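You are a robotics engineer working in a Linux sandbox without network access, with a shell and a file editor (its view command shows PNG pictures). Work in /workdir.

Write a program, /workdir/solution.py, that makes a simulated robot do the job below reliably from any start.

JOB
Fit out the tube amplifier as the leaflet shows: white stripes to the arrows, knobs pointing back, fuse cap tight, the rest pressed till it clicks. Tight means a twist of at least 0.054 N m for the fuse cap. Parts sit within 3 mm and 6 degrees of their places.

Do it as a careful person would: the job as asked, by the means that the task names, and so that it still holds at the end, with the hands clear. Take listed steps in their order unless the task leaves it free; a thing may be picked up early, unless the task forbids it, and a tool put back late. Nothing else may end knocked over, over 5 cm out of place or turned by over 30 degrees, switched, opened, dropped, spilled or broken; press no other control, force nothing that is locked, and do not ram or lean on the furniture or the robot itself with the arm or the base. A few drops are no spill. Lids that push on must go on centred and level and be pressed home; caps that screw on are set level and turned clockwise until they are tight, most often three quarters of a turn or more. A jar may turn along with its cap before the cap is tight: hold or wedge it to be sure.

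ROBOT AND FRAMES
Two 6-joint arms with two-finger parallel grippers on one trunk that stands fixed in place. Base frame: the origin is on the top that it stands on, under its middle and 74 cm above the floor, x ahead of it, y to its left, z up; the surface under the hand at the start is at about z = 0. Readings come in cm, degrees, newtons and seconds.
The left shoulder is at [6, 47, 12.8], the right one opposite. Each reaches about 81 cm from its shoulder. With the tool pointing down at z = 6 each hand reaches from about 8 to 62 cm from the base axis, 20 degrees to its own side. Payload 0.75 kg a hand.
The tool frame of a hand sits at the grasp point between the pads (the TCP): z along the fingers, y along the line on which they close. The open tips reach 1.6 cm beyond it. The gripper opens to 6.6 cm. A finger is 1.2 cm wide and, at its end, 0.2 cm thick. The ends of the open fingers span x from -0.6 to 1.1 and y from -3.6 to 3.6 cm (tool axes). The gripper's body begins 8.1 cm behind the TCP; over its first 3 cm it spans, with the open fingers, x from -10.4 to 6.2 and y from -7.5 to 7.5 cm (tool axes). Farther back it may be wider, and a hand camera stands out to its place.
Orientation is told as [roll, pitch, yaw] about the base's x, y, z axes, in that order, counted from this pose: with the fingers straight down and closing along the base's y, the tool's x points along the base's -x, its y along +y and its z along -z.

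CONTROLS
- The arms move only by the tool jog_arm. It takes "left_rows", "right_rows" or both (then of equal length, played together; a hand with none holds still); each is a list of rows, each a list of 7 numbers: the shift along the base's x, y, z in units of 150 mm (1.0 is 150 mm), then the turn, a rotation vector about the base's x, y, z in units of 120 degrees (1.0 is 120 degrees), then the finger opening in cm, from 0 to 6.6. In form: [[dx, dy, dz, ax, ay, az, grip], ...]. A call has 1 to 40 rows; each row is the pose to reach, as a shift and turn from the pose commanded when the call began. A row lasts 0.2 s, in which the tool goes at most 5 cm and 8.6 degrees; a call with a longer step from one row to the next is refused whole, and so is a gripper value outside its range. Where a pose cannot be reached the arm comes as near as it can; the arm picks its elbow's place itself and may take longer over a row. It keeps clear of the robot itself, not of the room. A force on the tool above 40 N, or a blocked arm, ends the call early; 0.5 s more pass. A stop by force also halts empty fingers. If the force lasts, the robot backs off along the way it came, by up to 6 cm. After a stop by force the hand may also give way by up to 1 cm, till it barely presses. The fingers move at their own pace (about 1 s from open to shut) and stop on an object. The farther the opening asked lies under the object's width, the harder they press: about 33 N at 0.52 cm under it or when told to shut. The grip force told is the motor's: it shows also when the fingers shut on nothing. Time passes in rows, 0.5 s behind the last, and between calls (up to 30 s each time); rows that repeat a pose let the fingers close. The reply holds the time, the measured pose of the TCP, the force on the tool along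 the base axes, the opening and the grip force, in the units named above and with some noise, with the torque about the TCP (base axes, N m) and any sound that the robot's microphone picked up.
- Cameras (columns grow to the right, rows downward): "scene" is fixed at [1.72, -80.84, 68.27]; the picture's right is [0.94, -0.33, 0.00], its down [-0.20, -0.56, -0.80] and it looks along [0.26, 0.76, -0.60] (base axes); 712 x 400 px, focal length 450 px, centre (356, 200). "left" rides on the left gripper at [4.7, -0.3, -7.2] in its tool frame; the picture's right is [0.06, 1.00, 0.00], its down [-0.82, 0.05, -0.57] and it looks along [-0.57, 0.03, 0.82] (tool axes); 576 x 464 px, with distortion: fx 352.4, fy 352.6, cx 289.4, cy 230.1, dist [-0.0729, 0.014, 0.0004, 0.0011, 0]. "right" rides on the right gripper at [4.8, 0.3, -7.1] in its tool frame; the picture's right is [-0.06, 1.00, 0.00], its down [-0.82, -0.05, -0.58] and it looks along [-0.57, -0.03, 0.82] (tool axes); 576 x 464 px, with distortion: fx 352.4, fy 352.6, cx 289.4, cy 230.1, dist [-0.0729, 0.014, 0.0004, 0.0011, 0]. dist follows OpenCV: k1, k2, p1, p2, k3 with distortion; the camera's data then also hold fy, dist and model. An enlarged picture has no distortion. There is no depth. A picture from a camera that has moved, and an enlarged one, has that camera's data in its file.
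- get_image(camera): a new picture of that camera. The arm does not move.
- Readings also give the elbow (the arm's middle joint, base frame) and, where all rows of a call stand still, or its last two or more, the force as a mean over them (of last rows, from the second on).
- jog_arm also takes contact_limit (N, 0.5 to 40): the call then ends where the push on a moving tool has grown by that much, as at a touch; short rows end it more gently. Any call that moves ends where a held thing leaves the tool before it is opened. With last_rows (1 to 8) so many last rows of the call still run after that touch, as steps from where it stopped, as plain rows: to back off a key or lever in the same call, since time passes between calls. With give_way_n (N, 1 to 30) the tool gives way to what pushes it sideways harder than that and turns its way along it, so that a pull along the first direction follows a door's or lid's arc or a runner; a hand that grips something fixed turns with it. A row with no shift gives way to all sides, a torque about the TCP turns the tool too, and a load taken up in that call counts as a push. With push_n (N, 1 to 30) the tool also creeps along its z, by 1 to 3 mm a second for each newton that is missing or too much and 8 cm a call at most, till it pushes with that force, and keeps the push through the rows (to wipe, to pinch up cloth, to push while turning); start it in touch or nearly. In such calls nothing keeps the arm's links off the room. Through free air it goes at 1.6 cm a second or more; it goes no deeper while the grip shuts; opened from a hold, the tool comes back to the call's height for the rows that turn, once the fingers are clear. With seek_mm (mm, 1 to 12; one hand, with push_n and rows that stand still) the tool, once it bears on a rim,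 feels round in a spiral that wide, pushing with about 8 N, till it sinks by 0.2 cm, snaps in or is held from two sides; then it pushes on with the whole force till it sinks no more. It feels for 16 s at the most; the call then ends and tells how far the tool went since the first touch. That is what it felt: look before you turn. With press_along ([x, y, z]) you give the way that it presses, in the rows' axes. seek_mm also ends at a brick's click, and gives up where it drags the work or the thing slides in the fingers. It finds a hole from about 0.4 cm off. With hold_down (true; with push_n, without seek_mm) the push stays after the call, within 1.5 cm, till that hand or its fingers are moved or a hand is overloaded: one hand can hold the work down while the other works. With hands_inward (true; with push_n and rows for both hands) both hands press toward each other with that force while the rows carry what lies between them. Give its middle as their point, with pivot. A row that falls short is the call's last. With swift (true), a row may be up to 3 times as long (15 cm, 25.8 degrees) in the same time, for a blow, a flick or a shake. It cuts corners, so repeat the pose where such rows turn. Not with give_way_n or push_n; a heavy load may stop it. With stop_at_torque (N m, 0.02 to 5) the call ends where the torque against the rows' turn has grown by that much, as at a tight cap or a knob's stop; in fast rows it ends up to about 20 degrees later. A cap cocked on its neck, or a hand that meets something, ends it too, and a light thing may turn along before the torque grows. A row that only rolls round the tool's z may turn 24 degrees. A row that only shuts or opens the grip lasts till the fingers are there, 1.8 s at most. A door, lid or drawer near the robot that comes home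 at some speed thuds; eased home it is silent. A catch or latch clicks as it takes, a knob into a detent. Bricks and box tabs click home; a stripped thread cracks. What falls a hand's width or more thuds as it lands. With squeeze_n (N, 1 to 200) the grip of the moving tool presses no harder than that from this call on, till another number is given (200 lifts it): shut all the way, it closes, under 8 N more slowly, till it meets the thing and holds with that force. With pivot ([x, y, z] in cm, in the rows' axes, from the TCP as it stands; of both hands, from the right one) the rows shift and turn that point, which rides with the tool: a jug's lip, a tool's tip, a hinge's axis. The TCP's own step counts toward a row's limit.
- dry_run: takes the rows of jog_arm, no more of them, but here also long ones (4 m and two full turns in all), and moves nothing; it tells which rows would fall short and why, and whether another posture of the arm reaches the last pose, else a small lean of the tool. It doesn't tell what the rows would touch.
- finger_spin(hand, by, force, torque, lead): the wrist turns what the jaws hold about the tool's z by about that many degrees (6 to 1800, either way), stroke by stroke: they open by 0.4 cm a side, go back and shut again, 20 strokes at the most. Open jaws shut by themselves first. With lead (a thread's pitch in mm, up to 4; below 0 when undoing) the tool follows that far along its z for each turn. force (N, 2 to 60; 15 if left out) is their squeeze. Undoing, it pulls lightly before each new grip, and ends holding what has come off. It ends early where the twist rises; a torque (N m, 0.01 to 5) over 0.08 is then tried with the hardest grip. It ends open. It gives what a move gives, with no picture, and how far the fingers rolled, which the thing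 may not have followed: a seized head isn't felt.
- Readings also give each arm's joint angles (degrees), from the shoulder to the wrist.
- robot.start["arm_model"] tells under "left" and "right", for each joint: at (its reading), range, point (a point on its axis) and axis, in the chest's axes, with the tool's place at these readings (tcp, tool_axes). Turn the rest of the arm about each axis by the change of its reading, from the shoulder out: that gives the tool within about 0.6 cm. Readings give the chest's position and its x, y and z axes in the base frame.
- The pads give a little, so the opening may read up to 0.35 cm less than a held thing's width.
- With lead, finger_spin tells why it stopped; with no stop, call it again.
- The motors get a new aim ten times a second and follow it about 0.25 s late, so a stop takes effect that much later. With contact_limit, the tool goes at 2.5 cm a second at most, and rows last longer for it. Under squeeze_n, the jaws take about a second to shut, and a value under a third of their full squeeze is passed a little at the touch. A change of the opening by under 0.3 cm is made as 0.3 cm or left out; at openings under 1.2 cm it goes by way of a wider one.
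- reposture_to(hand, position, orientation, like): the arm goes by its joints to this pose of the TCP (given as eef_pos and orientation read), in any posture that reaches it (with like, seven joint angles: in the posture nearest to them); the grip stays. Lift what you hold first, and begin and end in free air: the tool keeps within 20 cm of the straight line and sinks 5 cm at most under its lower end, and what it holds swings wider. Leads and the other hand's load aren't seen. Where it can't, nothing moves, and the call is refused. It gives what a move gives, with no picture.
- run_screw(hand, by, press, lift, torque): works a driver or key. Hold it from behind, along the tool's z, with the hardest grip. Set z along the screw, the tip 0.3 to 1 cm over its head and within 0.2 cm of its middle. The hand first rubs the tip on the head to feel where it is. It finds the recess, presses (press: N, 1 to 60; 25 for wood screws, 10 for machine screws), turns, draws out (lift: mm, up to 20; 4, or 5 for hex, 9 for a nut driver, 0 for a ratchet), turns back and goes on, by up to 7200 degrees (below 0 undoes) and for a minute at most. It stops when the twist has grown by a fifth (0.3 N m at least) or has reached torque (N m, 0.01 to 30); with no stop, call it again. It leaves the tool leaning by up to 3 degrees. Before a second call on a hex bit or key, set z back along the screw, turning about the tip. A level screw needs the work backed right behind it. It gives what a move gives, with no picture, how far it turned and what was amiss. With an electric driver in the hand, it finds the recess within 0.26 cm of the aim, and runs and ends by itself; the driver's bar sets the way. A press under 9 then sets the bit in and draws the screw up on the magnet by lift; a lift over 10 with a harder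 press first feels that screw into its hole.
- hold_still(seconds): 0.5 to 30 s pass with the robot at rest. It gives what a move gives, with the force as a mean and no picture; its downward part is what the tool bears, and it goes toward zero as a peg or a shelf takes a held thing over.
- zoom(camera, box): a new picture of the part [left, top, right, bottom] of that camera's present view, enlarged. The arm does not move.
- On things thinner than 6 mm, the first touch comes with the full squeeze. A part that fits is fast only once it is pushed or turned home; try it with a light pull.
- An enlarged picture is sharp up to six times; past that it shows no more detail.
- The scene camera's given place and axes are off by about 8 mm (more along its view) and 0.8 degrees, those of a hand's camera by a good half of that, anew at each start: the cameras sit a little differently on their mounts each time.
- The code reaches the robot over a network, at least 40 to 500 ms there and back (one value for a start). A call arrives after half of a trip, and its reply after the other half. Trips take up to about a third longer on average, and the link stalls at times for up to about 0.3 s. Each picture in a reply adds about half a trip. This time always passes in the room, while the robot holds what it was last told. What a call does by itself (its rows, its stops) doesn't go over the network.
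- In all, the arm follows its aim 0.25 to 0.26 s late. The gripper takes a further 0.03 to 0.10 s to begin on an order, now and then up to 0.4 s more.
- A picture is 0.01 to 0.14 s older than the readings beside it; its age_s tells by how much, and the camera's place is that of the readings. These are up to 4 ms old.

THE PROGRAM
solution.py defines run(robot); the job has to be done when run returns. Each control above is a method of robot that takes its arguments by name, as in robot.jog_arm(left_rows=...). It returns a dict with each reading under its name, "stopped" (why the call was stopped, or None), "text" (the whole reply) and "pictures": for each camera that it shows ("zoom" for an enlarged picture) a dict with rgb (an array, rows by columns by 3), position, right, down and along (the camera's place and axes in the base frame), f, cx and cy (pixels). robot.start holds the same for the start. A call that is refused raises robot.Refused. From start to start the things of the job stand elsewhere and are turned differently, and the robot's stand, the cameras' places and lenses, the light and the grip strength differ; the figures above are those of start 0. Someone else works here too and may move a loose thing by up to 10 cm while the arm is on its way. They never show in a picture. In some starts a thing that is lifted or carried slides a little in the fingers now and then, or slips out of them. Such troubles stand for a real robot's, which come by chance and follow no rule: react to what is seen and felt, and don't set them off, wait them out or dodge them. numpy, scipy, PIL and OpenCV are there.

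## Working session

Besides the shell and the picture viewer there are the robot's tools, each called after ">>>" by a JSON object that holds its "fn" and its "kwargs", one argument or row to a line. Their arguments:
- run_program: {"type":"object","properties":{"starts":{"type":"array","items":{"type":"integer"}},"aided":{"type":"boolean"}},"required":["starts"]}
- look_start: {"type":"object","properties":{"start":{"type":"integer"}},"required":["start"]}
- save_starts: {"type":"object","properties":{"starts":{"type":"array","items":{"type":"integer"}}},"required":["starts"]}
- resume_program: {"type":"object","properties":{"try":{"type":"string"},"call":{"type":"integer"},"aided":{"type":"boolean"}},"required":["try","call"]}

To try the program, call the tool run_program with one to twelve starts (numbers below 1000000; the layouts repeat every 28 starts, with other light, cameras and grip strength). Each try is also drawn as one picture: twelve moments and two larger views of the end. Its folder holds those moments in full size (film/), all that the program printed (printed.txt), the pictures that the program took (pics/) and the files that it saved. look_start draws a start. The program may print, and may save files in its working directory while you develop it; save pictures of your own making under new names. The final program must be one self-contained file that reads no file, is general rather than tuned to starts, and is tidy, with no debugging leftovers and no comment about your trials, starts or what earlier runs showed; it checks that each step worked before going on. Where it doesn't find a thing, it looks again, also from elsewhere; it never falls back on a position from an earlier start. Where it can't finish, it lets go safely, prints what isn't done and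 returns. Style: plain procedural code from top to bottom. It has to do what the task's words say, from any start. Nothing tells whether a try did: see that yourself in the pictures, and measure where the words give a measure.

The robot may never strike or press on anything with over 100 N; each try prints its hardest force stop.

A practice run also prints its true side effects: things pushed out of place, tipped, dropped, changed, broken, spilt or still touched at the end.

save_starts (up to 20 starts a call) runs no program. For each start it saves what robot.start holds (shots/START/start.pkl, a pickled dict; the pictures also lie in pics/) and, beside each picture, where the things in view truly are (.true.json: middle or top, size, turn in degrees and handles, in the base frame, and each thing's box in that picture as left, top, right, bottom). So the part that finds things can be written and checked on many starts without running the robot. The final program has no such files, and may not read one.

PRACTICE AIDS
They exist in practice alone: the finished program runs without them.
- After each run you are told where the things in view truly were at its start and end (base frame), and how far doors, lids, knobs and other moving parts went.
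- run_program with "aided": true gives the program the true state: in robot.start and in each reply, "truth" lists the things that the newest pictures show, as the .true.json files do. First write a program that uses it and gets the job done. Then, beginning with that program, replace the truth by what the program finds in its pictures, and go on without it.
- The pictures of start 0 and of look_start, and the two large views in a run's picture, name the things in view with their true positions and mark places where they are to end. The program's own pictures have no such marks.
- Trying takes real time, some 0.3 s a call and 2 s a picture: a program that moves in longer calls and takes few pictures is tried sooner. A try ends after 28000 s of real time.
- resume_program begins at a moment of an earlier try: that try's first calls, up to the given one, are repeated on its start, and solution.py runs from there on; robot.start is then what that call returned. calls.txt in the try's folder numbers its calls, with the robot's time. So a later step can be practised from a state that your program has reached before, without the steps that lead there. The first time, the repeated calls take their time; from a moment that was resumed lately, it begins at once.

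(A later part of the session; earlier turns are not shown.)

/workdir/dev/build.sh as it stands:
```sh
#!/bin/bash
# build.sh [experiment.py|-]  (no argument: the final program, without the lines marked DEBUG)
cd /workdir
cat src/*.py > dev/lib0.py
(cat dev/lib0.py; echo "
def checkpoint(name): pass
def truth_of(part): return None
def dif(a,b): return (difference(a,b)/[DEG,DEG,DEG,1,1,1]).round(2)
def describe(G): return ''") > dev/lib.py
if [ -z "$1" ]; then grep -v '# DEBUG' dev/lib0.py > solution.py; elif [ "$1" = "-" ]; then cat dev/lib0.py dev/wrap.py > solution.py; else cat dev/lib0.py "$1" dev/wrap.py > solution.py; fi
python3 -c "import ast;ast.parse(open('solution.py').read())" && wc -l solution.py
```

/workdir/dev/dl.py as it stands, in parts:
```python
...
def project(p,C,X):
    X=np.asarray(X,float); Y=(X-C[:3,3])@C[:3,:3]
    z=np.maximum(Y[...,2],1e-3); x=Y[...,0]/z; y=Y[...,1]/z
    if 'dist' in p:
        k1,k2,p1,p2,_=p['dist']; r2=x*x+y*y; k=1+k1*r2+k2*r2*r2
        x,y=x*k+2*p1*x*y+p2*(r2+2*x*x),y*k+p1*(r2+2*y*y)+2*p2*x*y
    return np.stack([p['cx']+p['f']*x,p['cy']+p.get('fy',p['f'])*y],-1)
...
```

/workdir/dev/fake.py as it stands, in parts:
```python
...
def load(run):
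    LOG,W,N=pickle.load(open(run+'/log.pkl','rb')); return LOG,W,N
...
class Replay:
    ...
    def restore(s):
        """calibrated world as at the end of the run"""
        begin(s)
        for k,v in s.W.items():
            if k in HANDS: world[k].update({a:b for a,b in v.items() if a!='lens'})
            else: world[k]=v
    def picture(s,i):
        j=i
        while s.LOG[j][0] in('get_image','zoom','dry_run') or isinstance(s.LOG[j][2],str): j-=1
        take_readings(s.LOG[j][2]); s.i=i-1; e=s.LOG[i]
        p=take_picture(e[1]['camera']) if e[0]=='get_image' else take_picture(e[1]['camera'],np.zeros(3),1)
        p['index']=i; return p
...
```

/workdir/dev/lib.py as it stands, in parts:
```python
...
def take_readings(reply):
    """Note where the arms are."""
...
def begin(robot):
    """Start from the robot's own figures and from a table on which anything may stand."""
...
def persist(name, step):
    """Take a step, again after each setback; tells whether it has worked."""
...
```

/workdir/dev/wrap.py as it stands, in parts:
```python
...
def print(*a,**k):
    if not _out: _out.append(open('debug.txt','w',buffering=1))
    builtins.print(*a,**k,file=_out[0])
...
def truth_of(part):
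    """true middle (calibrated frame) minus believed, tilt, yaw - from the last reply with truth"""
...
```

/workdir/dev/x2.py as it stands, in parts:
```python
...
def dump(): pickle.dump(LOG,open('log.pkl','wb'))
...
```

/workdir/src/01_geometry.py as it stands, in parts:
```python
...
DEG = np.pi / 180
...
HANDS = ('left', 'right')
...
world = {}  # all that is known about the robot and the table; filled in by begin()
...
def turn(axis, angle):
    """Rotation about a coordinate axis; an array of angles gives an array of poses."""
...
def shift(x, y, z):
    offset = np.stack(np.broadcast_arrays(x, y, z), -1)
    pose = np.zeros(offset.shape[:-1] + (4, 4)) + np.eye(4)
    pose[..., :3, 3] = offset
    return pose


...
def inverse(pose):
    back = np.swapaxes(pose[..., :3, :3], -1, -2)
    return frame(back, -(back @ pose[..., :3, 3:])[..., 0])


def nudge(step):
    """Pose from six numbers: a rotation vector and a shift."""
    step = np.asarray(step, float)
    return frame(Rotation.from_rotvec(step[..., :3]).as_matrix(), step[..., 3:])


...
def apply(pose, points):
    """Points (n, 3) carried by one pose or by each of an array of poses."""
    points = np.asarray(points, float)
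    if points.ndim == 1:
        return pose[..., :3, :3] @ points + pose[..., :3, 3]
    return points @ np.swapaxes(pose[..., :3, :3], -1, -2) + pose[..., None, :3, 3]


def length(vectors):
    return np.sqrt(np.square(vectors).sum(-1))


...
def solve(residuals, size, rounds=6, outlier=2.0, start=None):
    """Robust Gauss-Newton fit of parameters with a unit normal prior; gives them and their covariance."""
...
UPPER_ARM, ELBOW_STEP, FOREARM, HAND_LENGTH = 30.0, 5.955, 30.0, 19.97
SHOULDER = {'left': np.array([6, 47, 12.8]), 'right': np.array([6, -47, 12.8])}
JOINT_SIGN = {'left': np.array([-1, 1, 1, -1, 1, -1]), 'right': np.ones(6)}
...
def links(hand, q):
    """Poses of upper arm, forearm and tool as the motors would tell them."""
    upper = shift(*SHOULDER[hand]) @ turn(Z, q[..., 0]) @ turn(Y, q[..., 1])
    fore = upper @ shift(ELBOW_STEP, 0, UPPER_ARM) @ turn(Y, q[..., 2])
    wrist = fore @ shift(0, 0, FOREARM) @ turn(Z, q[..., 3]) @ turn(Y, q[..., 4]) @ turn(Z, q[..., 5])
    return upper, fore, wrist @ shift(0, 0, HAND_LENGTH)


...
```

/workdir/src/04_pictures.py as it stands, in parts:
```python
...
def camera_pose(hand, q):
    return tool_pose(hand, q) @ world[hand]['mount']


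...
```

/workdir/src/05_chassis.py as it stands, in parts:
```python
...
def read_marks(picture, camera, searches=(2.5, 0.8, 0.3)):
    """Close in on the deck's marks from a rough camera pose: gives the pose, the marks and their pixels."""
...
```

```bash
cd /workdir/dev && sed -n 60,177p ../src/01_geometry.py; cat > t109.py <<'E'
import sys,glob,pickle
from lib import *
np.set_printoptions(precision=2,suppress=True,linewidth=200)
run='/workdir/runs/'+sys.argv[1]
LOG,W,_=pickle.load(open(run+'/log.pkl','rb'))
world.update(parts=[])
for h in HANDS: world[h]=dict(base=np.eye(4), fingers=np.eye(4), offset=np.zeros(6))
take_readings(LOG[0][2])
for i,(name,kw,r) in enumerate(LOG[:165]):
    if not isinstance(r,dict): continue
    if name in('get_image','zoom'):
        h=kw['camera']; p=list(r['pictures'].values())[0]
        if h==sys.argv[2]: print(i,apply(inverse(links(h,world[h]['q'])[2]),np.array(p['position'])),(world[h]['q']/DEG).round(),p['age_s'])
    else: take_readings(r)
E
OMP_NUM_THREADS=1 python3 t109.py 050_start242 left
```

```text
def nudge(step):
    """Pose from six numbers: a rotation vector and a shift."""
    step = np.asarray(step, float)
    return frame(Rotation.from_rotvec(step[..., :3]).as_matrix(), step[..., 3:])


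def rotation_vector(pose):
    return Rotation.from_matrix(pose[..., :3, :3]).as_rotvec()


def difference(a, b):
    """Rotation vector and shift, in base axes, that lead from pose a to pose b."""
    return np.concatenate([rotation_vector(b @ inverse(a)), b[..., :3, 3] - a[..., :3, 3]], -1)


def apply(pose, points):
    """Points (n, 3) carried by one pose or by each of an array of poses."""
    points = np.asarray(points, float)
    if points.ndim == 1:
        return pose[..., :3, :3] @ points + pose[..., :3, 3]
    return points @ np.swapaxes(pose[..., :3, :3], -1, -2) + pose[..., None, :3, 3]


def length(vectors):
    return np.sqrt(np.square(vectors).sum(-1))


def unit(vectors):
    return vectors / np.maximum(length(vectors), 1e-9)[..., None]


def wrap(angle):
    return (angle + np.pi) % (2 * np.pi) - np.pi


def heading(vector):
    return np.arctan2(vector[..., Y], vector[..., X])


def angle_between(a, b):
    return np.arccos(np.clip((unit(a) * unit(b)).sum(-1), -1, 1))


def grid(*values):
    """All combinations of the values, as one flat array for each."""
    return [a.ravel() for a in np.meshgrid(*values, indexing='ij')]


def solve(residuals, size, rounds=6, outlier=2.0, start=None):
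    """Robust Gauss-Newton fit of parameters with a unit normal prior; gives them and their covariance."""
    values = np.zeros(size) if start is None else start
    for _ in range(rounds):
        now = residuals(values)
        slope = np.array([residuals(values + 1e-3 * e) - now for e in np.eye(size)]).T / 1e-3
        weight = 1 / (1 + (now / outlier) ** 2)
        normal = slope.T @ (slope * weight[:, None]) + np.eye(size)
        values = values - np.linalg.solve(normal, slope.T @ (weight * now) + values)
    return values, np.linalg.inv(normal)


# ---------------------------------------------------------------- kinematics

UPPER_ARM, ELBOW_STEP, FOREARM, HAND_LENGTH = 30.0, 5.955, 30.0, 19.97
SHOULDER = {'left': np.array([6, 47, 12.8]), 'right': np.array([6, -47, 12.8])}
JOINT_SIGN = {'left': np.array([-1, 1, 1, -1, 1, -1]), 'right': np.ones(6)}
JOINT_LOW = np.array([-150, -98, 21, -168, 12, -168]) * DEG
JOINT_HIGH = np.array([150, 66, 170, 168, 107, 168]) * DEG
JOINT_PLAY = np.array([0.2, 0.17, 0.17, 0.15, 0.1, 0.26]) * DEG  # the friction band of unloaded joints
JOINT_STIFFNESS = np.array([75, 230, 190, 40, 75, 22])  # N m per radian
FINGERS_DOWN = turn(Y, np.pi)


def links(hand, q):
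    """Poses of upper arm, forearm and tool as the motors would tell them."""
    upper = shift(*SHOULDER[hand]) @ turn(Z, q[..., 0]) @ turn(Y, q[..., 1])
    fore = upper @ shift(ELBOW_STEP, 0, UPPER_ARM) @ turn(Y, q[..., 2])
    wrist = fore @ shift(0, 0, FOREARM) @ turn(Z, q[..., 3]) @ turn(Y, q[..., 4]) @ turn(Z, q[..., 5])
    return upper, fore, wrist @ shift(0, 0, HAND_LENGTH)


def true_links(hand, q):
    arm = world[hand]
    upper, fore, tool = (arm['base'] @ link for link in links(hand, q + arm['offset']))
    return upper, fore, tool @ arm['fingers']


def tool_pose(hand, q=None):
    """Where the tool truly is at these joint readings, or now."""
    return true_links(hand, world[hand]['q'] if q is None else q)[2]


def joints_for(hand, pose):
    """Joint readings that bring the tool truly to the pose, and whether they are within reach."""
    pose = inverse(world[hand]['base']) @ pose @ inverse(world[hand]['fingers'])
    wrist = pose[..., :3, 3] - HAND_LENGTH * pose[..., :3, 2] - SHOULDER[hand]
    upper, lean = np.hypot(UPPER_ARM, ELBOW_STEP), np.arctan2(ELBOW_STEP, UPPER_ARM)
    cosine = (length(wrist) ** 2 - upper ** 2 - FOREARM ** 2) / (2 * upper * FOREARM)
    bend = np.arccos(np.clip(cosine, -1, 1))
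    waist = heading(wrist)
    shoulder = (np.arctan2(length(wrist[..., :2]), wrist[..., Z]) - lean
                - np.arctan2(FOREARM * np.sin(bend), upper + FOREARM * np.cos(bend)))
    rest = turn(Y, -shoulder - bend - lean) @ turn(Z, -waist) @ pose
    q = np.stack([waist, shoulder, bend + lean, heading(rest[..., :3, 2]), np.arccos(np.clip(rest[..., 2, 2], -1, 1)),
                  np.arctan2(rest[..., 2, 1], -rest[..., 2, 0])], -1) - world[hand]['offset']
    return q, joint_margin(q) > 0


def joint_margin(q):
    return np.minimum(q - JOINT_LOW, JOINT_HIGH - q).min(-1)


def refine_joints(hand, q, told, precision):
    """Sharpen coarse joint readings with the finer tool pose that is told beside them."""
    def residuals(step):
        return difference(links(hand, q + step * 0.3 * DEG)[2], told) / np.repeat(precision, 3)
    return q + solve(residuals, 6, rounds=2, outlier=1e6)[0] * 0.3 * DEG


6 [ 4.51 -0.22 -6.68] [  15.  -44.  118.  -25.   95. -112.] 0.032
8 [ 4.53 -0.26 -6.68] [  -2.    3.   79.  -26.   89. -106.] 0.016
10 [ 4.52 -0.25 -6.68] [ -35.   30.   39.  -21.   93. -131.] 0.014
12 [ 4.47 -0.33 -6.71] [-37.   0.  84. -26. 104. -74.] 0.02
14 [ 4.5 -0.3 -6.7] [ -55.   21.   54.  -27.   97. -106.] 0.025
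16 [ 4.45 -0.34 -6.73] [-76.  14.  64. -28. 102. -89.] 0.041
18 [ 4.48 -0.35 -6.73] [-58.  -9.  95. -30. 105. -87.] 0.032
20 [ 4.53 -0.3  -6.71] [-30. -24. 106. -25. 104. -98.] 0.025
40 [ 4.4  -0.3  -6.71] [-73.   4.  87.  -1.  74.  -5.] 0.039
42 [ 4.41 -0.29 -6.73] [-43.  33.  59. -53. 101. -37.] 0.036
44 [ 4.51 -0.28 -6.7 ] [ -89.   26.   49.   13.   82. -143.] 0.026
46 [ 4.5  -0.27 -6.67] [ -86.   -9.  108.   13.   35. -142.] 0.044
48 [ 4.46 -0.28 -6.67] [ -45.   -7.  107.  -48.   44. -156.] 0.025
53 [ 4.42 -0.21 -6.67] [-104.   -4.  121.   77.   60.   41.] 0.024
57 [ 4.49 -0.2  -6.69] [-85.  34.  51.  30.  82. 124.] 0.014
59 [ 4.46 -0.24 -6.67] [-60.  -2. 104. -13.  36. 142.] 0.014
85 [ 4.51 -0.25 -6.69] [  8. -39. 118. -27. 106. -75.] 0.04
87 [ 4.52 -0.21 -6.67] [   5.   -4.   90.  -26.   83. -107.] 0.014
90 [ 4.52 -0.23 -6.68] [ -39.   34.   34.  -17.   88. -144.] 0.021
92 [ 4.5  -0.31 -6.68] [-34.  -7.  94. -25. 106. -60.] 0.04
94 [ 4.5  -0.35 -6.72] [-52.  17.  62. -28.  98. -93.] 0.032
96 [ 4.48 -0.3  -6.7 ] [-82.  14.  66. -29.  99. -88.] 0.035
98 [ 4.44 -0.33 -6.7 ] [-54. -11.  98. -25. 106. -60.] 0.019
101 [ 4.5  -0.29 -6.68] [-10. -47. 122. -29. 107. -85.] 0.032
123 [ 4.41 -0.3  -6.72] [-90.   1.  96.  28.  73.  -1.] 0.022
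125 [ 4.43 -0.32 -6.7 ] [-56.  27.  59. -31.  94. -41.] 0.037
127 [ 4.52 -0.3  -6.69] [ -92.   38.   37.   18.   98. -111.] 0.024
129 [ 4.54 -0.25 -6.68] [ -98.    2.   97.   34.   52. -160.] 0.031
131 [ 4.48 -0.27 -6.69] [-60. -11. 113. -42.  37. -97.] 0.019
134 [ 4.44 -0.2  -6.68] [-58.   4.  83.  -6.  64. 121.] 0.037
136 [ 4.44 -0.21 -6.71] [-89.  28.  46.  36.  94. 112.] 0.038
138 [ 4.48 -0.22 -6.69] [-90.  -9. 119.  58.  28. 134.] 0.039
163 [ 4.45 -0.33 -6.72] [ -6.   9. 106.  -3.  91.  -2.] 0.025
```

```bash
cd /workdir/dev && cat ed.py && cat > e24.py <<'E'

def experiment(robot):
    global calibrate
    begin(robot)
    inner=calibrate
    def spy(sightings):
        m=inner(sightings)
        print('misfit',round(m,2),{h:[f"{p['call']}:{len(pl)}/{np.median(length(project(p,apply(world['chassis'],pl),camera_pose(h,p['q']))-px)):.1f}" for p,pl,px in sightings if p['hand']==h] for h in HANDS})
        return m
    calibrate=spy
    persist('getting ready', get_ready)
    print([ (p['kind'],truth_of(p)) for p in world['parts']])
E
cd .. && dev/build.sh dev/e24.py
```

```text
def sub(f,a,b,n=1):
    p='/workdir/src/'+f; s=open(p).read(); assert s.count(a)>=1,(f,a)
    if n: assert s.count(a)==n,(f,a,s.count(a))
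    open(p,'w').write(s.replace(a,b))
def redef(f,name,new):
    """replace a top-level function"""
    import re
    p='/workdir/src/'+f; s=open(p).read(); a=s.index('def '+name+'('); m=re.search(r'\n\n\n(?=\S)|\n*\Z',s[a:]); b=a+m.start()
    open(p,'w').write(s[:a]+new.strip('\n')+s[b:] if new.strip() else s[:a]+s[b:].lstrip('\n'))
2636 solution.py
```

>>> {"fn": "run_program", "kwargs": {
  "starts": [242],
  "aided": true
}}

```text
start 242: the program ran to its end; ended at 403 s after 160 calls; force stops 0; side effects: none; picture: runs/051_start242/film.png
truly, at the start (base frame, cm): amplifier chassis middle [27.2, -5.2, 5.9], turned -89.0 degrees; filter capacitor middle [33.5, 42.9, 1.8], turned -67.0 degrees; brown-based rectifier tube middle [44.8, 34.9, 2.1], turned 60.0 degrees; black-based power tube middle [43.8, 3.7, 1.6], turned -113.0 degrees; black-based power tube middle [15.0, 31.4, 1.6], turned -128.0 degrees; small preamp tube middle [38.8, 15.6, 1.0], turned -7.0 degrees; small preamp tube middle [19.8, 25.4, 1.0], turned -149.0 degrees; tube shield middle [11.6, -13.9, 1.4], turned 90.0 degrees; tube shield middle [34.8, -26.0, 1.4], turned 7.0 degrees; fuse cap middle [23.8, -35.7, 1.4], turned 169.0 degrees; pilot lamp jewel middle [31.2, -35.2, 0.9], turned 74.0 degrees; pointer knob middle [23.0, -26.3, 1.0], turned -89.0 degrees; pointer knob middle [17.1, -32.4, 1.0], turned 108.0 degrees; drilled tube block middle [31.4, 24.3, 1.0], turned -90.0 degrees; amplifier leaflet middle [62.5, 1.1, 13.3], turned -89.0 degrees
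truly, at the end (base frame, cm): amplifier chassis middle [27.2, -5.2, 5.9], turned -89.0 degrees; filter capacitor middle [33.5, 42.9, 1.8], turned -67.0 degrees; brown-based rectifier tube middle [44.8, 34.9, 2.1], turned 60.0 degrees; black-based power tube middle [43.8, 3.7, 1.6], turned -113.0 degrees; black-based power tube middle [15.0, 31.4, 1.6], turned -128.0 degrees; small preamp tube middle [38.8, 15.6, 1.0], turned -7.0 degrees; small preamp tube middle [19.8, 25.4, 1.0], turned -149.0 degrees; tube shield middle [11.6, -13.9, 1.4], turned 90.0 degrees; tube shield middle [34.8, -26.0, 1.4], turned 7.0 degrees; pilot lamp jewel middle [31.2, -35.2, 0.9], turned 74.0 degrees; pointer knob middle [23.0, -26.3, 1.0], turned -89.0 degrees; pointer knob middle [17.1, -32.4, 1.0], turned 108.0 degrees; drilled tube block middle [31.4, 24.3, 1.0], turned -90.0 degrees
misfit 0.73 {'left': ['40:18/0.2', '42:18/0.3', '44:19/0.2', '46:19/0. | misfit 0.92 {'left': ['40:18/0.1', '42:18/0.3', '44:19/0.2', '46:19/0. | getting ready: the pictures of the chassis do not fit together | misfit 0.47 {'left': ['122:19/0.1', '124:18/0.3', '126:13/0.5', '128:2 | misfit 0.47 {'left': ['122:19/0.1', '124:18/0.3', '126:13/0.5', '128:2 | calls 161 cpu 70 rss 279
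```

```bash
cd /workdir && cat runs/051_start242/debug.txt | sed "s/'//g" | cut -c1-900; ls runs/051_start242/pics | head -5; sed -n 1,95p src/05_chassis.py
```

```text
== getting ready 0
misfit 0.73 {left: [40:18/0.2, 42:18/0.3, 44:19/0.2, 46:19/0.1, 48:20/0.2, 53:15/0.3, 56:15/0.2, 58:17/0.2, 10:7/0.4, 14:17/0.5, 16:12/0.2], right: [62:15/1.9, 66:20/4.3, 68:16/0.3, 74:17/0.8, 76:18/1.1, 78:17/0.4, 29:10/0.2, 31:17/0.5, 33:19/0.4, 35:11/0.5]}
misfit 0.92 {left: [40:18/0.1, 42:18/0.3, 44:19/0.2, 46:19/0.1, 48:20/0.2, 53:15/0.2, 56:15/0.2, 58:17/0.2, 10:7/0.3, 12:4/0.2, 14:17/0.5, 16:12/0.2], right: [62:15/1.3, 64:20/0.8, 66:20/4.7, 68:16/0.3, 72:17/0.8, 74:17/0.3, 76:18/2.3, 78:17/0.3, 29:10/0.4, 31:17/0.5, 33:19/0.4, 35:11/0.4, 37:6/0.8]}
getting ready: the pictures of the chassis do not fit together
== getting ready 1
misfit 0.47 {left: [122:19/0.1, 124:18/0.3, 126:13/0.5, 128:20/0.1, 130:20/0.1, 133:16/0.2, 135:16/0.2, 137:20/0.1, 91:8/0.1, 93:17/0.1, 95:13/0.1], right: [141:18/0.8, 144:18/0.2, 146:19/0.8, 148:17/0.4, 152:17/0.2, 154:18/1.1, 156:20/0.2, 158:18/0.2, 107:12/0.3, 109:15/0.1, 111:17/0.3, 113:15/0.4]}
misfit 0.47 {left: [122:19/0.1, 124:18/0.3, 126:13/0.5, 128:20/0.1, 130:20/0.1, 133:16/0.2, 135:16/0.2, 137:20/0.1, 91:8/0.1, 93:17/0.1, 95:13/0.1], right: [141:18/0.8, 144:18/0.2, 146:19/0.8, 148:17/0.4, 152:17/0.2, 154:18/1.1, 156:20/0.2, 158:18/0.2, 107:12/0.3, 109:15/0.1, 111:17/0.3, 113:15/0.5]}
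left [ 4.48 -0.26 -6.78] [ 0.01 -0.08 -0.06] [0.14 0.   0.  ]
right [ 4.75  0.28 -7.17] [-0.05  0.14 -0.04] [0.19 0.01 0.  ]
calibrated on 23 pictures to 0.47 px
[(capacitor, [0.05 0.15 0.07] t90 y-67), (rectifier, [ 0.08  0.11 -0.01] t84 y60), (power, [-0.68  0.39 -0.01] t91 y-113), (power, [-0.08  0.11 -0.01] t91 y-128), (shield, [ 0.12  0.22 -0.  ] t90 y7), (shield, [ 0.05  0.07 -0.  ] t90 y90), (preamp, [-0.14  0.17 -0.04] t90 y-149), (preamp, [ 0.2   0.25 -0.04] t90 y-7), (jewel, [ 0.16  0.16 -0.02] t0 y74), (knob, [0.13 0.14 0.  ] t0 y-89), (knob, [0.11 0.26 0.  ] t0 y108), (cap, [0.07 0.13 0.05] t0 y169), (fuse, [0.3  0.18 0.  ] t0 y-90)]
calls 161 cpu 70
000_left.json
000_left.png
000_right.json
000_right.png
000_scene.json
# ---------------------------------------------------------------- the chassis
# Its frame lies on the table under its middle, x along it and y towards the back, where the transformers are.

DECK = 5.2
SOCKET_TOP = DECK + 1.35
OCTAL_SOCKETS = [(10, 7), (12.8, 0), (-0.4, 0), (6, 0)]
PREAMP_SOCKETS = [(-12.8, 0), (-6.8, 0)]
SHAFTS = [(-11.5, -6.4), (-4, -6.4)]
FUSE_HOLDER, PILOT_POST = (11.2, -6.6), (4, -6.6)
LABELS = [('PREAMP', -12.85, -2.1, 0.73), ('PREAMP', -6.825, -2.1, 0.73), ('POWER', -0.42, -2.79, 0.83),
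          ('POWER', 5.97, -2.79, 0.83), ('RECTIFIER', 12.75, -2.79, 0.75), ('FILTER', 9.98, 4.225, 0.825),
          ('VOLUME', -11.54, -8.99, 0.833), ('TONE', -4.025, -8.99, 0.833), ('PILOT', 3.985, -8.99, 0.833),
          ('FUSE', 11.19, -8.99, 0.833)]
LETTER_WIDTH = dict(A=72, C=72, E=66, F=61, I=27, L=61, M=83, N=72, O=77, P=66, R=72, S=66, T=61, U=72, V=66, W=94)
PLAN_SCALE = 20  # pixels per cm in the drawing of the deck


def lettering(word):
    """A word in bold capitals, 100 pixels to the em."""
    letters = []
    for letter in word:
        image = cv2.putText(np.zeros((130, 130), np.uint8), letter, (15, 100), cv2.FONT_HERSHEY_SIMPLEX, 3, 255, 15)
        x, y, w, h = cv2.boundingRect(image)
        side = 1 if letter in 'ATVW' else 7 if letter == 'I' else 5
        letters.append(np.pad(cv2.resize(image[y:y + h, x:x + w], (LETTER_WIDTH[letter] - 2 * side, 69)),
                              ((0, 0), (side, side))))
    return cv2.GaussianBlur(np.hstack(letters), (0, 0), 3)


def draw_deck():
    """The light marks on the deck from above; columns run along x and rows against y."""
    size = (32 * PLAN_SCALE + 1, 20 * PLAN_SCALE + 1)
    plan = np.zeros(size[::-1], np.uint8)

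    def pixel(points):
        return np.array(points) * [PLAN_SCALE, -PLAN_SCALE] + [16 * PLAN_SCALE, 10 * PLAN_SCALE]

    def fill(points, shade=255):
        cv2.fillConvexPoly(plan, (pixel(points) * 16).round().astype(np.int32), shade, cv2.LINE_AA, 4)

    def disc(centre, radius, shade):
        angles = np.arange(0, 360, 10) * DEG
        fill(np.add(centre, (radius - 0.03) * np.c_[np.cos(angles), np.sin(angles)]), shade)

    for word, x, y, em in LABELS:
        text, scale = lettering(word), em * PLAN_SCALE / 100
        place = np.c_[scale * np.eye(2), pixel((x, y)) - scale * (np.array(text.shape[::-1]) - 1) / 2]
        np.maximum(plan, cv2.warpAffine(text, place, size), out=plan)
    for (x, y), angle in itertools.product(SHAFTS, range(-120, 121, 30)):
        half, near, far = (0.04, 1.87, 2.2) if angle else (0.09, 1.84, 2.59)
        tick = [(-half, near, 0), (half, near, 0), (half, far, 0), (-half, far, 0)]
        fill(apply(shift(x - 0.015, y, 0) @ turn(Z, angle * DEG), tick)[:, :2])
    for x, y in OCTAL_SOCKETS:
        fill([(x - 0.33, y - 2.36), (x + 0.33, y - 2.36), (x, y - 1.79)])
        disc((x, y), 1.64, 230)
        disc((x, y), 0.48, 0)
        for angle in (22.5 + 45 * np.arange(8)) * DEG:
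            disc((x + 0.8725 * np.cos(angle), y + 0.8725 * np.sin(angle)), 0.137, 0)
    for centre in PREAMP_SOCKETS:
        disc(centre, 1.23, 130)
        disc(centre, 0.7, 0)
    return cv2.GaussianBlur(plan.astype(np.float32), (0, 0), 0.9)


def deck_marks(plan):
    """Pieces of the drawing that can be found again in pictures: their places and their patterns."""
    spots = [(x, y, DECK, 0.4 * em * len(word) if len(word) < 9 else 2.2, 0.4) for word, x, y, em in LABELS]
    spots += [(x, y, SOCKET_TOP, 1.15, 1.15) for x, y in OCTAL_SOCKETS]
    for x, y in SHAFTS:
        spots += [(x, y + 2.1, DECK, 1.35, 0.65), (x - 1.95, y, DECK, 0.45, 1.35), (x + 1.95, y, DECK, 0.45, 1.35)]
    marks = []
    for x, y, z, half_x, half_y in spots:
        size = (2 * int(half_x * PLAN_SCALE) + 1, 2 * int(half_y * PLAN_SCALE) + 1)
        marks.append((np.array([x, y, z]), cv2.getRectSubPix(plan, size, ((16 + x) * PLAN_SCALE, (10 - y) * PLAN_SCALE))))
    return marks


def from_above(picture, image, plane, half_size, scale, pose=None):
    """The image as seen square on to a plane, and which of its pixels are in the picture."""
    columns, rows = np.meshgrid(np.arange(-half_size[0], half_size[0] + 1), np.arange(half_size[1], -half_size[1] - 1, -1))
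    pixels = project(picture, apply(plane, np.stack([columns, rows, 0 * rows], -1) / scale), pose)
    return sample(image, pixels), inside(picture, pixels)


def peak(scores):
    """Highest score and its position (column, row), to a fraction of a pixel; None on the border."""
    row, column = np.unravel_index(scores.argmax(), scores.shape)
    if not (0 < row < scores.shape[0] - 1 and 0 < column < scores.shape[1] - 1):
        return scores.max(), None
    sides = np.array([scores[row, column - 1:column + 2], scores[row - 1:row + 2, column]])
    bend = np.minimum(sides[:, 0] - 2 * sides[:, 1] + sides[:, 2], -1e-9)
    return scores.max(), np.array([column, row]) + 0.5 * (sides[:, 0] - sides[:, 2]) / bend


def match_marks(picture, camera, search):
```

```bash
cd /workdir/dev && cat fake.py | head -50
```

```text
"""offline robots: Ideal (kinematics only) and Replay (recorded replies)"""
import pickle, cv2, glob, numpy as np, sys, time
sys.path.insert(0,'/workdir/dev')
import lib
from lib import *
np.set_printoptions(precision=2,suppress=True,linewidth=190)
def load(run):
    LOG,W,N=pickle.load(open(run+'/log.pkl','rb')); return LOG,W,N
def rgbs(run):
    return sorted(f for f in glob.glob(run+'/pics/*.png') if not f.split('/')[-1].startswith('000_'))
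def picfiles(run,LOG):
    F=sorted(rgbs(run),key=lambda f:int(f.split('/')[-1].split('_')[0])); I=[i for i,e in enumerate(LOG) if e[0] in('get_image','zoom') and isinstance(e[2],dict)]
    return dict(zip(I,F[len(F)-len(I):]))
class Refused(Exception): pass
class Replay:
    Refused=Refused
    def __init__(s,run):
        s.LOG,s.W,s.N=load(run); s.i=0; s.F=picfiles(run,s.LOG); s.start=s.LOG[0][2]
        for c,p in s.start.get('pictures',{}).items():
            f=glob.glob(f'{run}/pics/000_{c}.png'); p['rgb']=cv2.imread(f[0])[:,:,::-1].copy() if f else np.zeros((464,576,3),np.uint8)
    def reply(s,i):
        r=s.LOG[i][2]
        if i in s.F: r=dict(r,pictures={c:dict(p,rgb=cv2.imread(s.F[i])[:,:,::-1].copy()) for c,p in r['pictures'].items()})
        return r
    def __getattr__(s,name):
        def call(**kw):
            s.i+=1
            if s.i>=len(s.LOG) or s.LOG[s.i][0]!=name: raise SystemExit(f'replay diverges at {s.i}: {name}')
            if isinstance(s.LOG[s.i][2],str): raise Refused(s.LOG[s.i][2])
            return s.reply(s.i)
        return call
    def restore(s):
        """calibrated world as at the end of the run"""
        begin(s)
        for k,v in s.W.items():
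            if k in HANDS: world[k].update({a:b for a,b in v.items() if a!='lens'})
            else: world[k]=v
    def picture(s,i):
        j=i
        while s.LOG[j][0] in('get_image','zoom','dry_run') or isinstance(s.LOG[j][2],str): j-=1
        take_readings(s.LOG[j][2]); s.i=i-1; e=s.LOG[i]
        p=take_picture(e[1]['camera']) if e[0]=='get_image' else take_picture(e[1]['camera'],np.zeros(3),1)
        p['index']=i; return p
class Ideal:
    Refused=Refused
    def __init__(s,n=0):
        s.start=pickle.load(open(f'/workdir/shots/{n}/start.pkl','rb')); s.state=dict(s.start); s.calls=0; s.rows=0
    def jog_arm(s,**kw):
        s.calls+=1
        for h in HANDS:
```

```bash
cd /workdir/dev && cat > t110.py <<'E'
from fake import *
import pickle
run='/workdir/runs/'+sys.argv[1]; r=Replay(run); r.restore()
S=[]
for i in sorted(r.F):
    if r.LOG[i][0]!='get_image' or i>170: continue
    p=r.picture(i); m=read_marks(p,inverse(world['chassis'])@p['pose'])
    if m is None or len(m[1])<12: continue
    h=p['hand']; S.append((p,m[1],m[2]))
    if h!=sys.argv[2]: continue
    res=lambda s:(project(p,apply(world['chassis'],m[1]),camera_pose(h,p['q']+s*DEG))-m[2]).ravel()/.3
    best=[]
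    for j in range(6):
        v=solve(lambda s:res(np.eye(6)[j]*s[0]*3),1)[0]*3; best.append(f'{v[0]:5.2f}/{np.abs(res(np.eye(6)[j]*v)).mean()*.3:.2f}')
    print(i,(p['q']/DEG).round().astype(int),f'{np.abs(res(np.zeros(6))).mean()*.3:.2f}',' '.join(best),'dq',((p['q']-p['read'])/DEG).round(2),p['age_s'])
pickle.dump([({k:v for k,v in p.items() if k!='rgb'},a,b) for p,a,b in S],open('/tmp/S.pkl','wb'))
for h in HANDS: print(h,(world[h]['offset']/DEG).round(2))
E
OMP_NUM_THREADS=1 python3 t110.py 051_start242 right
```

```text
31 [ 54  24  50  27 100 102] 0.31 -0.04/0.15 -0.05/0.29 -0.04/0.21 -0.04/0.18 -0.03/0.23 -0.11/0.23 dq [-0.   -0.07  0.14 -0.01 -0.09 -0.04] 0.049
33 [ 76  15  62  28 105  84] 0.29 -0.05/0.10 -0.06/0.23  0.00/0.28 -0.06/0.10  0.03/0.24  0.04/0.24 dq [ 0.01 -0.05  0.08 -0.06 -0.07  0.  ] 0.049
62 [ 53 -15 112  22  73  11] 0.21  0.01/0.21  0.04/0.09  0.02/0.11 -0.01/0.21  0.03/0.13  0.04/0.19 dq [-0.04 -0.04  0.03  0.02 -0.05 -0.01] 0.042
64 [ 11  -9 120  65  88  68] 0.45  0.07/0.38  0.12/0.33  0.09/0.07 -0.04/0.35  0.07/0.30  0.33/0.26 dq [ 0.05 -0.04  0.04 -0.   -0.19  0.03] 0.047
66 [ 52 -58 148  36  31 132] 3.47  0.17/2.85  0.19/3.88  0.13/3.96  0.31/2.63  0.18/3.55  0.38/3.18 dq [ 0.16  0.06 -0.06 -0.39 -0.05  0.41] 0.023
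68 [ 76   5  82  -6  76 157] 0.29 -0.02/0.27 -0.06/0.22 -0.04/0.14 -0.02/0.24 -0.04/0.14 -0.09/0.22 dq [ 0.    0.05 -0.07 -0.03  0.15  0.05] 0.022
72 [121  -2 128 -72  86 -55] 0.23 -0.04/0.17  0.03/0.23  0.04/0.16  0.02/0.23  0.03/0.20 -0.11/0.21 dq [-0.04 -0.02 -0.04  0.12 -0.04 -0.15] 0.043
74 [ 89 -61 150 -47  52 -55] 0.92  0.00/0.92 -0.27/0.18 -0.15/0.11 -0.02/0.90 -0.12/0.77  0.69/0.50 dq [-0.16  0.04 -0.08  0.2  -0.07 -0.2 ] 0.019
76 [  40  -57  151   31   30 -164] 2.44 -0.14/2.42 -0.48/1.00 -0.16/1.36  0.70/1.07 -0.14/1.86  1.36/1.36 dq [ 0.05  0.13 -0.09 -0.07  0.    0.04] 0.047
78 [  68   14   77   -8   82 -138] 0.33  0.01/0.32 -0.04/0.27 -0.04/0.13  0.01/0.31 -0.05/0.11  0.11/0.22 dq [-0.05  0.05 -0.11  0.09  0.13 -0.07] 0.021
107 [ 41  33  34  21  96 137] 0.21 -0.01/0.21  0.03/0.20  0.06/0.12 -0.02/0.19  0.03/0.15 -0.07/0.11 dq [ 0.01  0.06 -0.18 -0.06  0.17  0.03] 0.043
109 [ 41   5  78  30 104  82] 0.12  0.00/0.11 -0.01/0.12 -0.00/0.12  0.01/0.11  0.00/0.12  0.00/0.11 dq [ 0.01  0.03 -0.06 -0.02  0.02 -0.02] 0.022
111 [ 48  23  51  29 102 105] 0.18 -0.03/0.11  0.02/0.17  0.00/0.18 -0.03/0.10  0.00/0.19 -0.04/0.17 dq [ 0.02 -0.05  0.1  -0.04 -0.05  0.03] 0.032
113 [ 84  24  49  30 108  98] 0.28 -0.04/0.19 -0.02/0.26  0.03/0.25 -0.04/0.21  0.06/0.16  0.05/0.20 dq [ 0.01 -0.01 -0.05 -0.01 -0.04  0.01] 0.023
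141 [ 54 -34 130  28  62  28] 0.52  0.07/0.32 -0.06/0.50 -0.03/0.52  0.13/0.12  0.01/0.50 -0.26/0.31 dq [-0.01 -0.06  0.08  0.02 -0.08  0.01] 0.02
144 [ 19 -35 138  65  53 141] 0.14 -0.01/0.14 -0.03/0.13 -0.02/0.11  0.01/0.14 -0.02/0.12  0.01/0.14 dq [ 0.02 -0.01  0.01 -0.07 -0.01  0.08] 0.03
146 [ 90 -31 135 -27  37 144] 0.51  0.05/0.38  0.09/0.24  0.05/0.36  0.12/0.17 -0.01/0.51  0.18/0.39 dq [ 0.11 -0.   -0.06 -0.22  0.19  0.25] 0.016
148 [ 56  22  58  25  98 114] 0.30 -0.04/0.11 -0.06/0.28 -0.02/0.26 -0.05/0.13 -0.01/0.27 -0.06/0.26 dq [ 0.   -0.06  0.12 -0.03 -0.08  0.01] 0.03
152 [129 -13 137 -76  89 -64] 0.15 -0.02/0.10 -0.00/0.15  0.01/0.14 -0.00/0.15  0.02/0.11 -0.05/0.13 dq [-0.05  0.03 -0.05  0.15  0.04 -0.07] 0.019
154 [  72  -46  140  -31   33 -121] 0.62  0.13/0.30 -0.03/0.63 -0.01/0.62  0.20/0.43 -0.14/0.42  0.40/0.35 dq [-0.11  0.02 -0.04  0.2  -0.   -0.28] 0.04
156 [  86    4   83  -26   76 -160] 0.13 -0.01/0.11 -0.03/0.11 -0.01/0.12 -0.02/0.10 -0.01/0.12 -0.03/0.13 dq [ 0.03  0.07 -0.1   0.02  0.16 -0.01] 0.041
158 [  26  -12  108   29   72 -125] 0.09  0.01/0.09  0.01/0.08  0.01/0.08 -0.00/0.09  0.01/0.08 -0.02/0.09 dq [ 0.01 -0.01 -0.01  0.01 -0.    0.05] 0.026
left [0.6  0.24 0.17 0.55 0.84 0.29]
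right [ 1.42 -0.09  0.23 -2.02 -3.08 -3.17]
```

```bash
cd /workdir/dev && cat > t111.py <<'E'
from fake import *
import pickle
run='/workdir/runs/051_start242'; r=Replay(run); r.restore()
S=pickle.load(open('/tmp/S.pkl','rb')); h=sys.argv[1]; S=[s for s in S if s[0]['hand']==h]; Q=np.array([s[0]['q'] for s in S]); A=world[h]
def fk(q,d,roll,L):
    upper = shift(*SHOULDER[h]) @ turn(Z, q[..., 0]) @ turn(Y, q[..., 1])@turn(Z,roll)
    fore = upper @ shift(ELBOW_STEP+L[0], 0, UPPER_ARM+L[1]) @ turn(Y, q[..., 2])
    wrist = fore @ shift(0, 0, FOREARM+L[2]) @ turn(Z, q[..., 3]) @turn(X,d[0])@ turn(Y, q[..., 4])@turn(X,d[1]) @ turn(Z, q[..., 5])
    return upper,fore,wrist @ shift(0, 0, HAND_LENGTH)
def grav(q):
    def U(q):
        u,f,t=links(h,q); return 1.2*apply(u,(3,0,15))[...,2]+0.9*apply(f,(0,0,15))[...,2]+0.9*apply(t,(0.5,0,-12))[...,2]
    return np.stack([(U(q+1e-4*e)-U(q))/1e-4 for e in np.eye(6)],-1)*.098
G=grav(Q)
print(np.c_[[s[0]['index'] for s in S],G].round(2)[[2,3,4,7,8,14,15,16,19]])
def fit(name,n,extra):
    def res(v,per=False):
        dq,d,roll,L=extra(v[18:])
        cam=inverse(world['chassis'])@nudge(v[:6]*[.01,.01,.01,1,1,1])@A['base']@fk(Q+A['offset']+v[6:12]*DEG+dq,d,roll,L)[2]@A['fingers']@A['mount']@nudge(v[12:18]*[.01,.01,.01,.5,.5,.5])
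        R=[(project(p,pl,c)-px).ravel()/.3 for (p,pl,px),c in zip(S,cam)]
        return [np.abs(x).mean()*.3 for x in R] if per else np.concatenate(R)
    v=solve(res,18+n,rounds=6,outlier=1e3)[0]; P=np.array(res(v,True))
    print(f'{name:10s} mean {P.mean():.2f} worst {np.sort(P)[::-1][:4]}',v[18:])
z=np.zeros(3)
fit('none',0,lambda v:(0,z,0,z))
fit('roll',1,lambda v:(0,z,v[0]*DEG,z))
fit('len',3,lambda v:(0,z,0,v*.3))
fit('wristX',2,lambda v:(0,v*DEG,0,z))
fit('compl',6,lambda v:(G*v*DEG,z,0,z))
fit('backl',6,lambda v:(np.tanh(G/.03)*v*DEG,z,0,z))
fit('scale',6,lambda v:(Q*v*DEG,z,0,z))
fit('sin',12,lambda v:((np.sin(Q)*v[:6]+np.cos(Q)*v[6:])*DEG,z,0,z))
E
OMP_NUM_THREADS=1 python3 t111.py right;  OMP_NUM_THREADS=1 python3 t111.py left | tail -8
```

```text
[[ 62.     0.    -3.59  -4.01   0.26  -0.06   0.02]
 [ 64.     0.    -3.93  -3.61   0.61   0.25  -0.  ]
 [ 66.     0.     0.66  -4.59   0.22  -0.5    0.01]
 [ 74.     0.     1.08  -4.38  -0.44  -0.28  -0.03]
 [ 76.     0.     0.61  -4.57   0.15  -0.52  -0.03]
 [141.     0.    -1.42  -4.19   0.31  -0.2    0.02]
 [144.     0.    -1.35  -4.26   0.49  -0.06  -0.03]
 [146.     0.    -1.88  -4.33  -0.15  -0.41   0.03]
 [154.     0.    -0.46  -4.54  -0.22  -0.49  -0.01]]
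none       mean 0.66 worst [2.51 1.23 0.95 0.81] []
roll       mean 0.58 worst [1.64 1.22 0.85 0.79] [-0.41]
len        mean 0.65 worst [2.5  1.24 0.95 0.82] [-0.12 -0.31 -0.23]
wristX     mean 0.49 worst [1.21 1.21 0.71 0.7 ] [-0.24 -0.16]
compl      mean 0.50 worst [1.67 1.21 0.92 0.88] [ 0.   -0.09  0.05 -0.71 -0.57  3.9 ]
backl      mean 0.44 worst [1.74 1.25 0.73 0.63] [ 0.   -0.3   0.   -0.03  0.02  0.07]
scale      mean 0.52 worst [1.85 1.12 1.04 0.81] [ 0.27  0.73 -0.06 -0.24 -0.11  0.01]
sin        mean 0.48 worst [1.78 1.01 0.97 0.82] [ 0.18  0.31 -0.21  0.09  0.22  0.16 -0.18  1.76 -0.28  0.07 -0.21  0.05]
none       mean 0.14 worst [0.28 0.23 0.2  0.2 ] []
roll       mean 0.14 worst [0.27 0.23 0.21 0.2 ] [-0.06]
len        mean 0.14 worst [0.26 0.22 0.22 0.2 ] [ 0.06 -0.07  0.09]
wristX     mean 0.14 worst [0.28 0.2  0.2  0.2 ] [-0.02  0.  ]
compl      mean 0.14 worst [0.23 0.23 0.21 0.18] [ 0.    0.   -0.02  0.11  0.05  0.11]
backl      mean 0.14 worst [0.23 0.2  0.19 0.19] [ 0.   -0.05  0.03  0.   -0.02  0.04]
scale      mean 0.14 worst [0.24 0.2  0.2  0.18] [-0.02 -0.06 -0.03  0.04  0.01 -0.  ]
sin        mean 0.13 worst [0.21 0.19 0.19 0.19] [ 0.12 -0.13 -0.1   0.04  0.   -0.01 -0.02 -0.24  0.05 -0.01  0.01  0.  ]
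```

```bash
cd /workdir/dev && cat >> t111.py <<'E'
print()
fit('b2+wX',3,lambda v:(np.tanh(G/.2)*[0,1,0,0,0,0]*v[0]*DEG,v[1:3]*DEG,0,z))
fit('b2+roll',2,lambda v:(np.tanh(G/.2)*[0,1,0,0,0,0]*v[0]*DEG,z,v[1]*DEG,z))
fit('b+wX+roll',9,lambda v:(np.tanh(G/.03)*v[:6]*DEG,v[6:8]*DEG,v[8]*DEG,z))
RD=np.array([s[0]['read'] for s in S])
fit('read',1,lambda v:((RD-Q)*v[0],z,0,z))
fit('read+b2',2,lambda v:((RD-Q)*v[0]+np.tanh(G/.2)*[0,1,0,0,0,0]*v[1]*DEG,z,0,z))
E
OMP_NUM_THREADS=1 python3 t111.py right | tail -5
```

```text
b2+wX      mean 0.32 worst [0.93 0.63 0.53 0.52] [-0.24 -0.18 -0.15]
b2+roll    mean 0.34 worst [0.97 0.72 0.52 0.45] [-0.28 -0.35]
b+wX+roll  mean 0.29 worst [0.74 0.55 0.5  0.45] [ 0.   -0.25 -0.05 -0.02  0.01  0.17 -0.06 -0.17 -0.2 ]
read       mean 0.65 worst [2.52 1.25 0.95 0.83] [0.59]
read+b2    mean 0.43 worst [1.81 1.22 0.7  0.55] [ 0.88 -0.31]
```

```bash
cd /workdir/dev && cat >> t111.py <<'E'
def raw(i):
    while r.LOG[i][0] in('get_image','zoom'): i-=1
    return np.array(r.LOG[i][2][h+'_joint angles'])
RAW7=np.array([raw(s[0]['index']) for s in S]); RAW=RAW7[:,[0,1,3,4,5,6]]*DEG*JOINT_SIGN[h]
print(np.c_[RAW7[:,2],(RAW-Q)/DEG].round(2)[[0,1,2,3,4,5,6,7,8,14,15,16,19]])
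fit('raw',1,lambda v:((RAW-Q)*v[0],z,0,z))
fit('raw1',1,lambda v:((RAW-Q),z,0,z))
fit('raw1+b2',1,lambda v:((RAW-Q)+np.tanh(G/.2)*[0,1,0,0,0,0]*v[0]*DEG,z,0,z))
fit('raw1+b2+r',2,lambda v:((RAW-Q)+np.tanh(G/.2)*[0,1,0,0,0,0]*v[0]*DEG,z,RAW7[:,2]*DEG*v[1],z))
E
OMP_NUM_THREADS=1 python3 t111.py right | tail -17
```

```text
[[ 0.   -0.06 -0.01 -0.02  0.11 -0.   -0.02]
 [ 0.   -0.04  0.03 -0.07  0.11  0.03 -0.04]
 [ 0.   -0.03  0.03 -0.03  0.03  0.05 -0.06]
 [ 0.   -0.   -0.04  0.03  0.05  0.08 -0.07]
 [ 0.   -0.14 -0.01  0.03  0.43  0.04 -0.49]
 [ 0.   -0.04 -0.07  0.05 -0.01 -0.16 -0.09]
 [ 0.    0.11  0.07  0.05 -0.11  0.07  0.14]
 [ 0.    0.23  0.02  0.03 -0.25  0.14  0.21]
 [ 0.    0.06 -0.08  0.08 -0.02 -0.09  0.01]
 [ 0.   -0.03 -0.   -0.06  0.1   0.16 -0.07]
 [ 0.   -0.07 -0.02  0.04  0.06  0.04 -0.17]
 [ 0.   -0.03 -0.01  0.09  0.13 -0.16 -0.18]
 [ 0.    0.16 -0.   -0.01 -0.3  -0.02  0.32]]
raw        mean 0.64 worst [2.45 1.18 0.89 0.85] [0.56]
raw1       mean 0.67 worst [2.4  1.17 1.01 0.94] [0.]
raw1+b2    mean 0.47 worst [1.68 1.12 0.64 0.59] [-0.31]
raw1+b2+r  mean 0.47 worst [1.68 1.12 0.64 0.59] [-0.31  0.  ]
```

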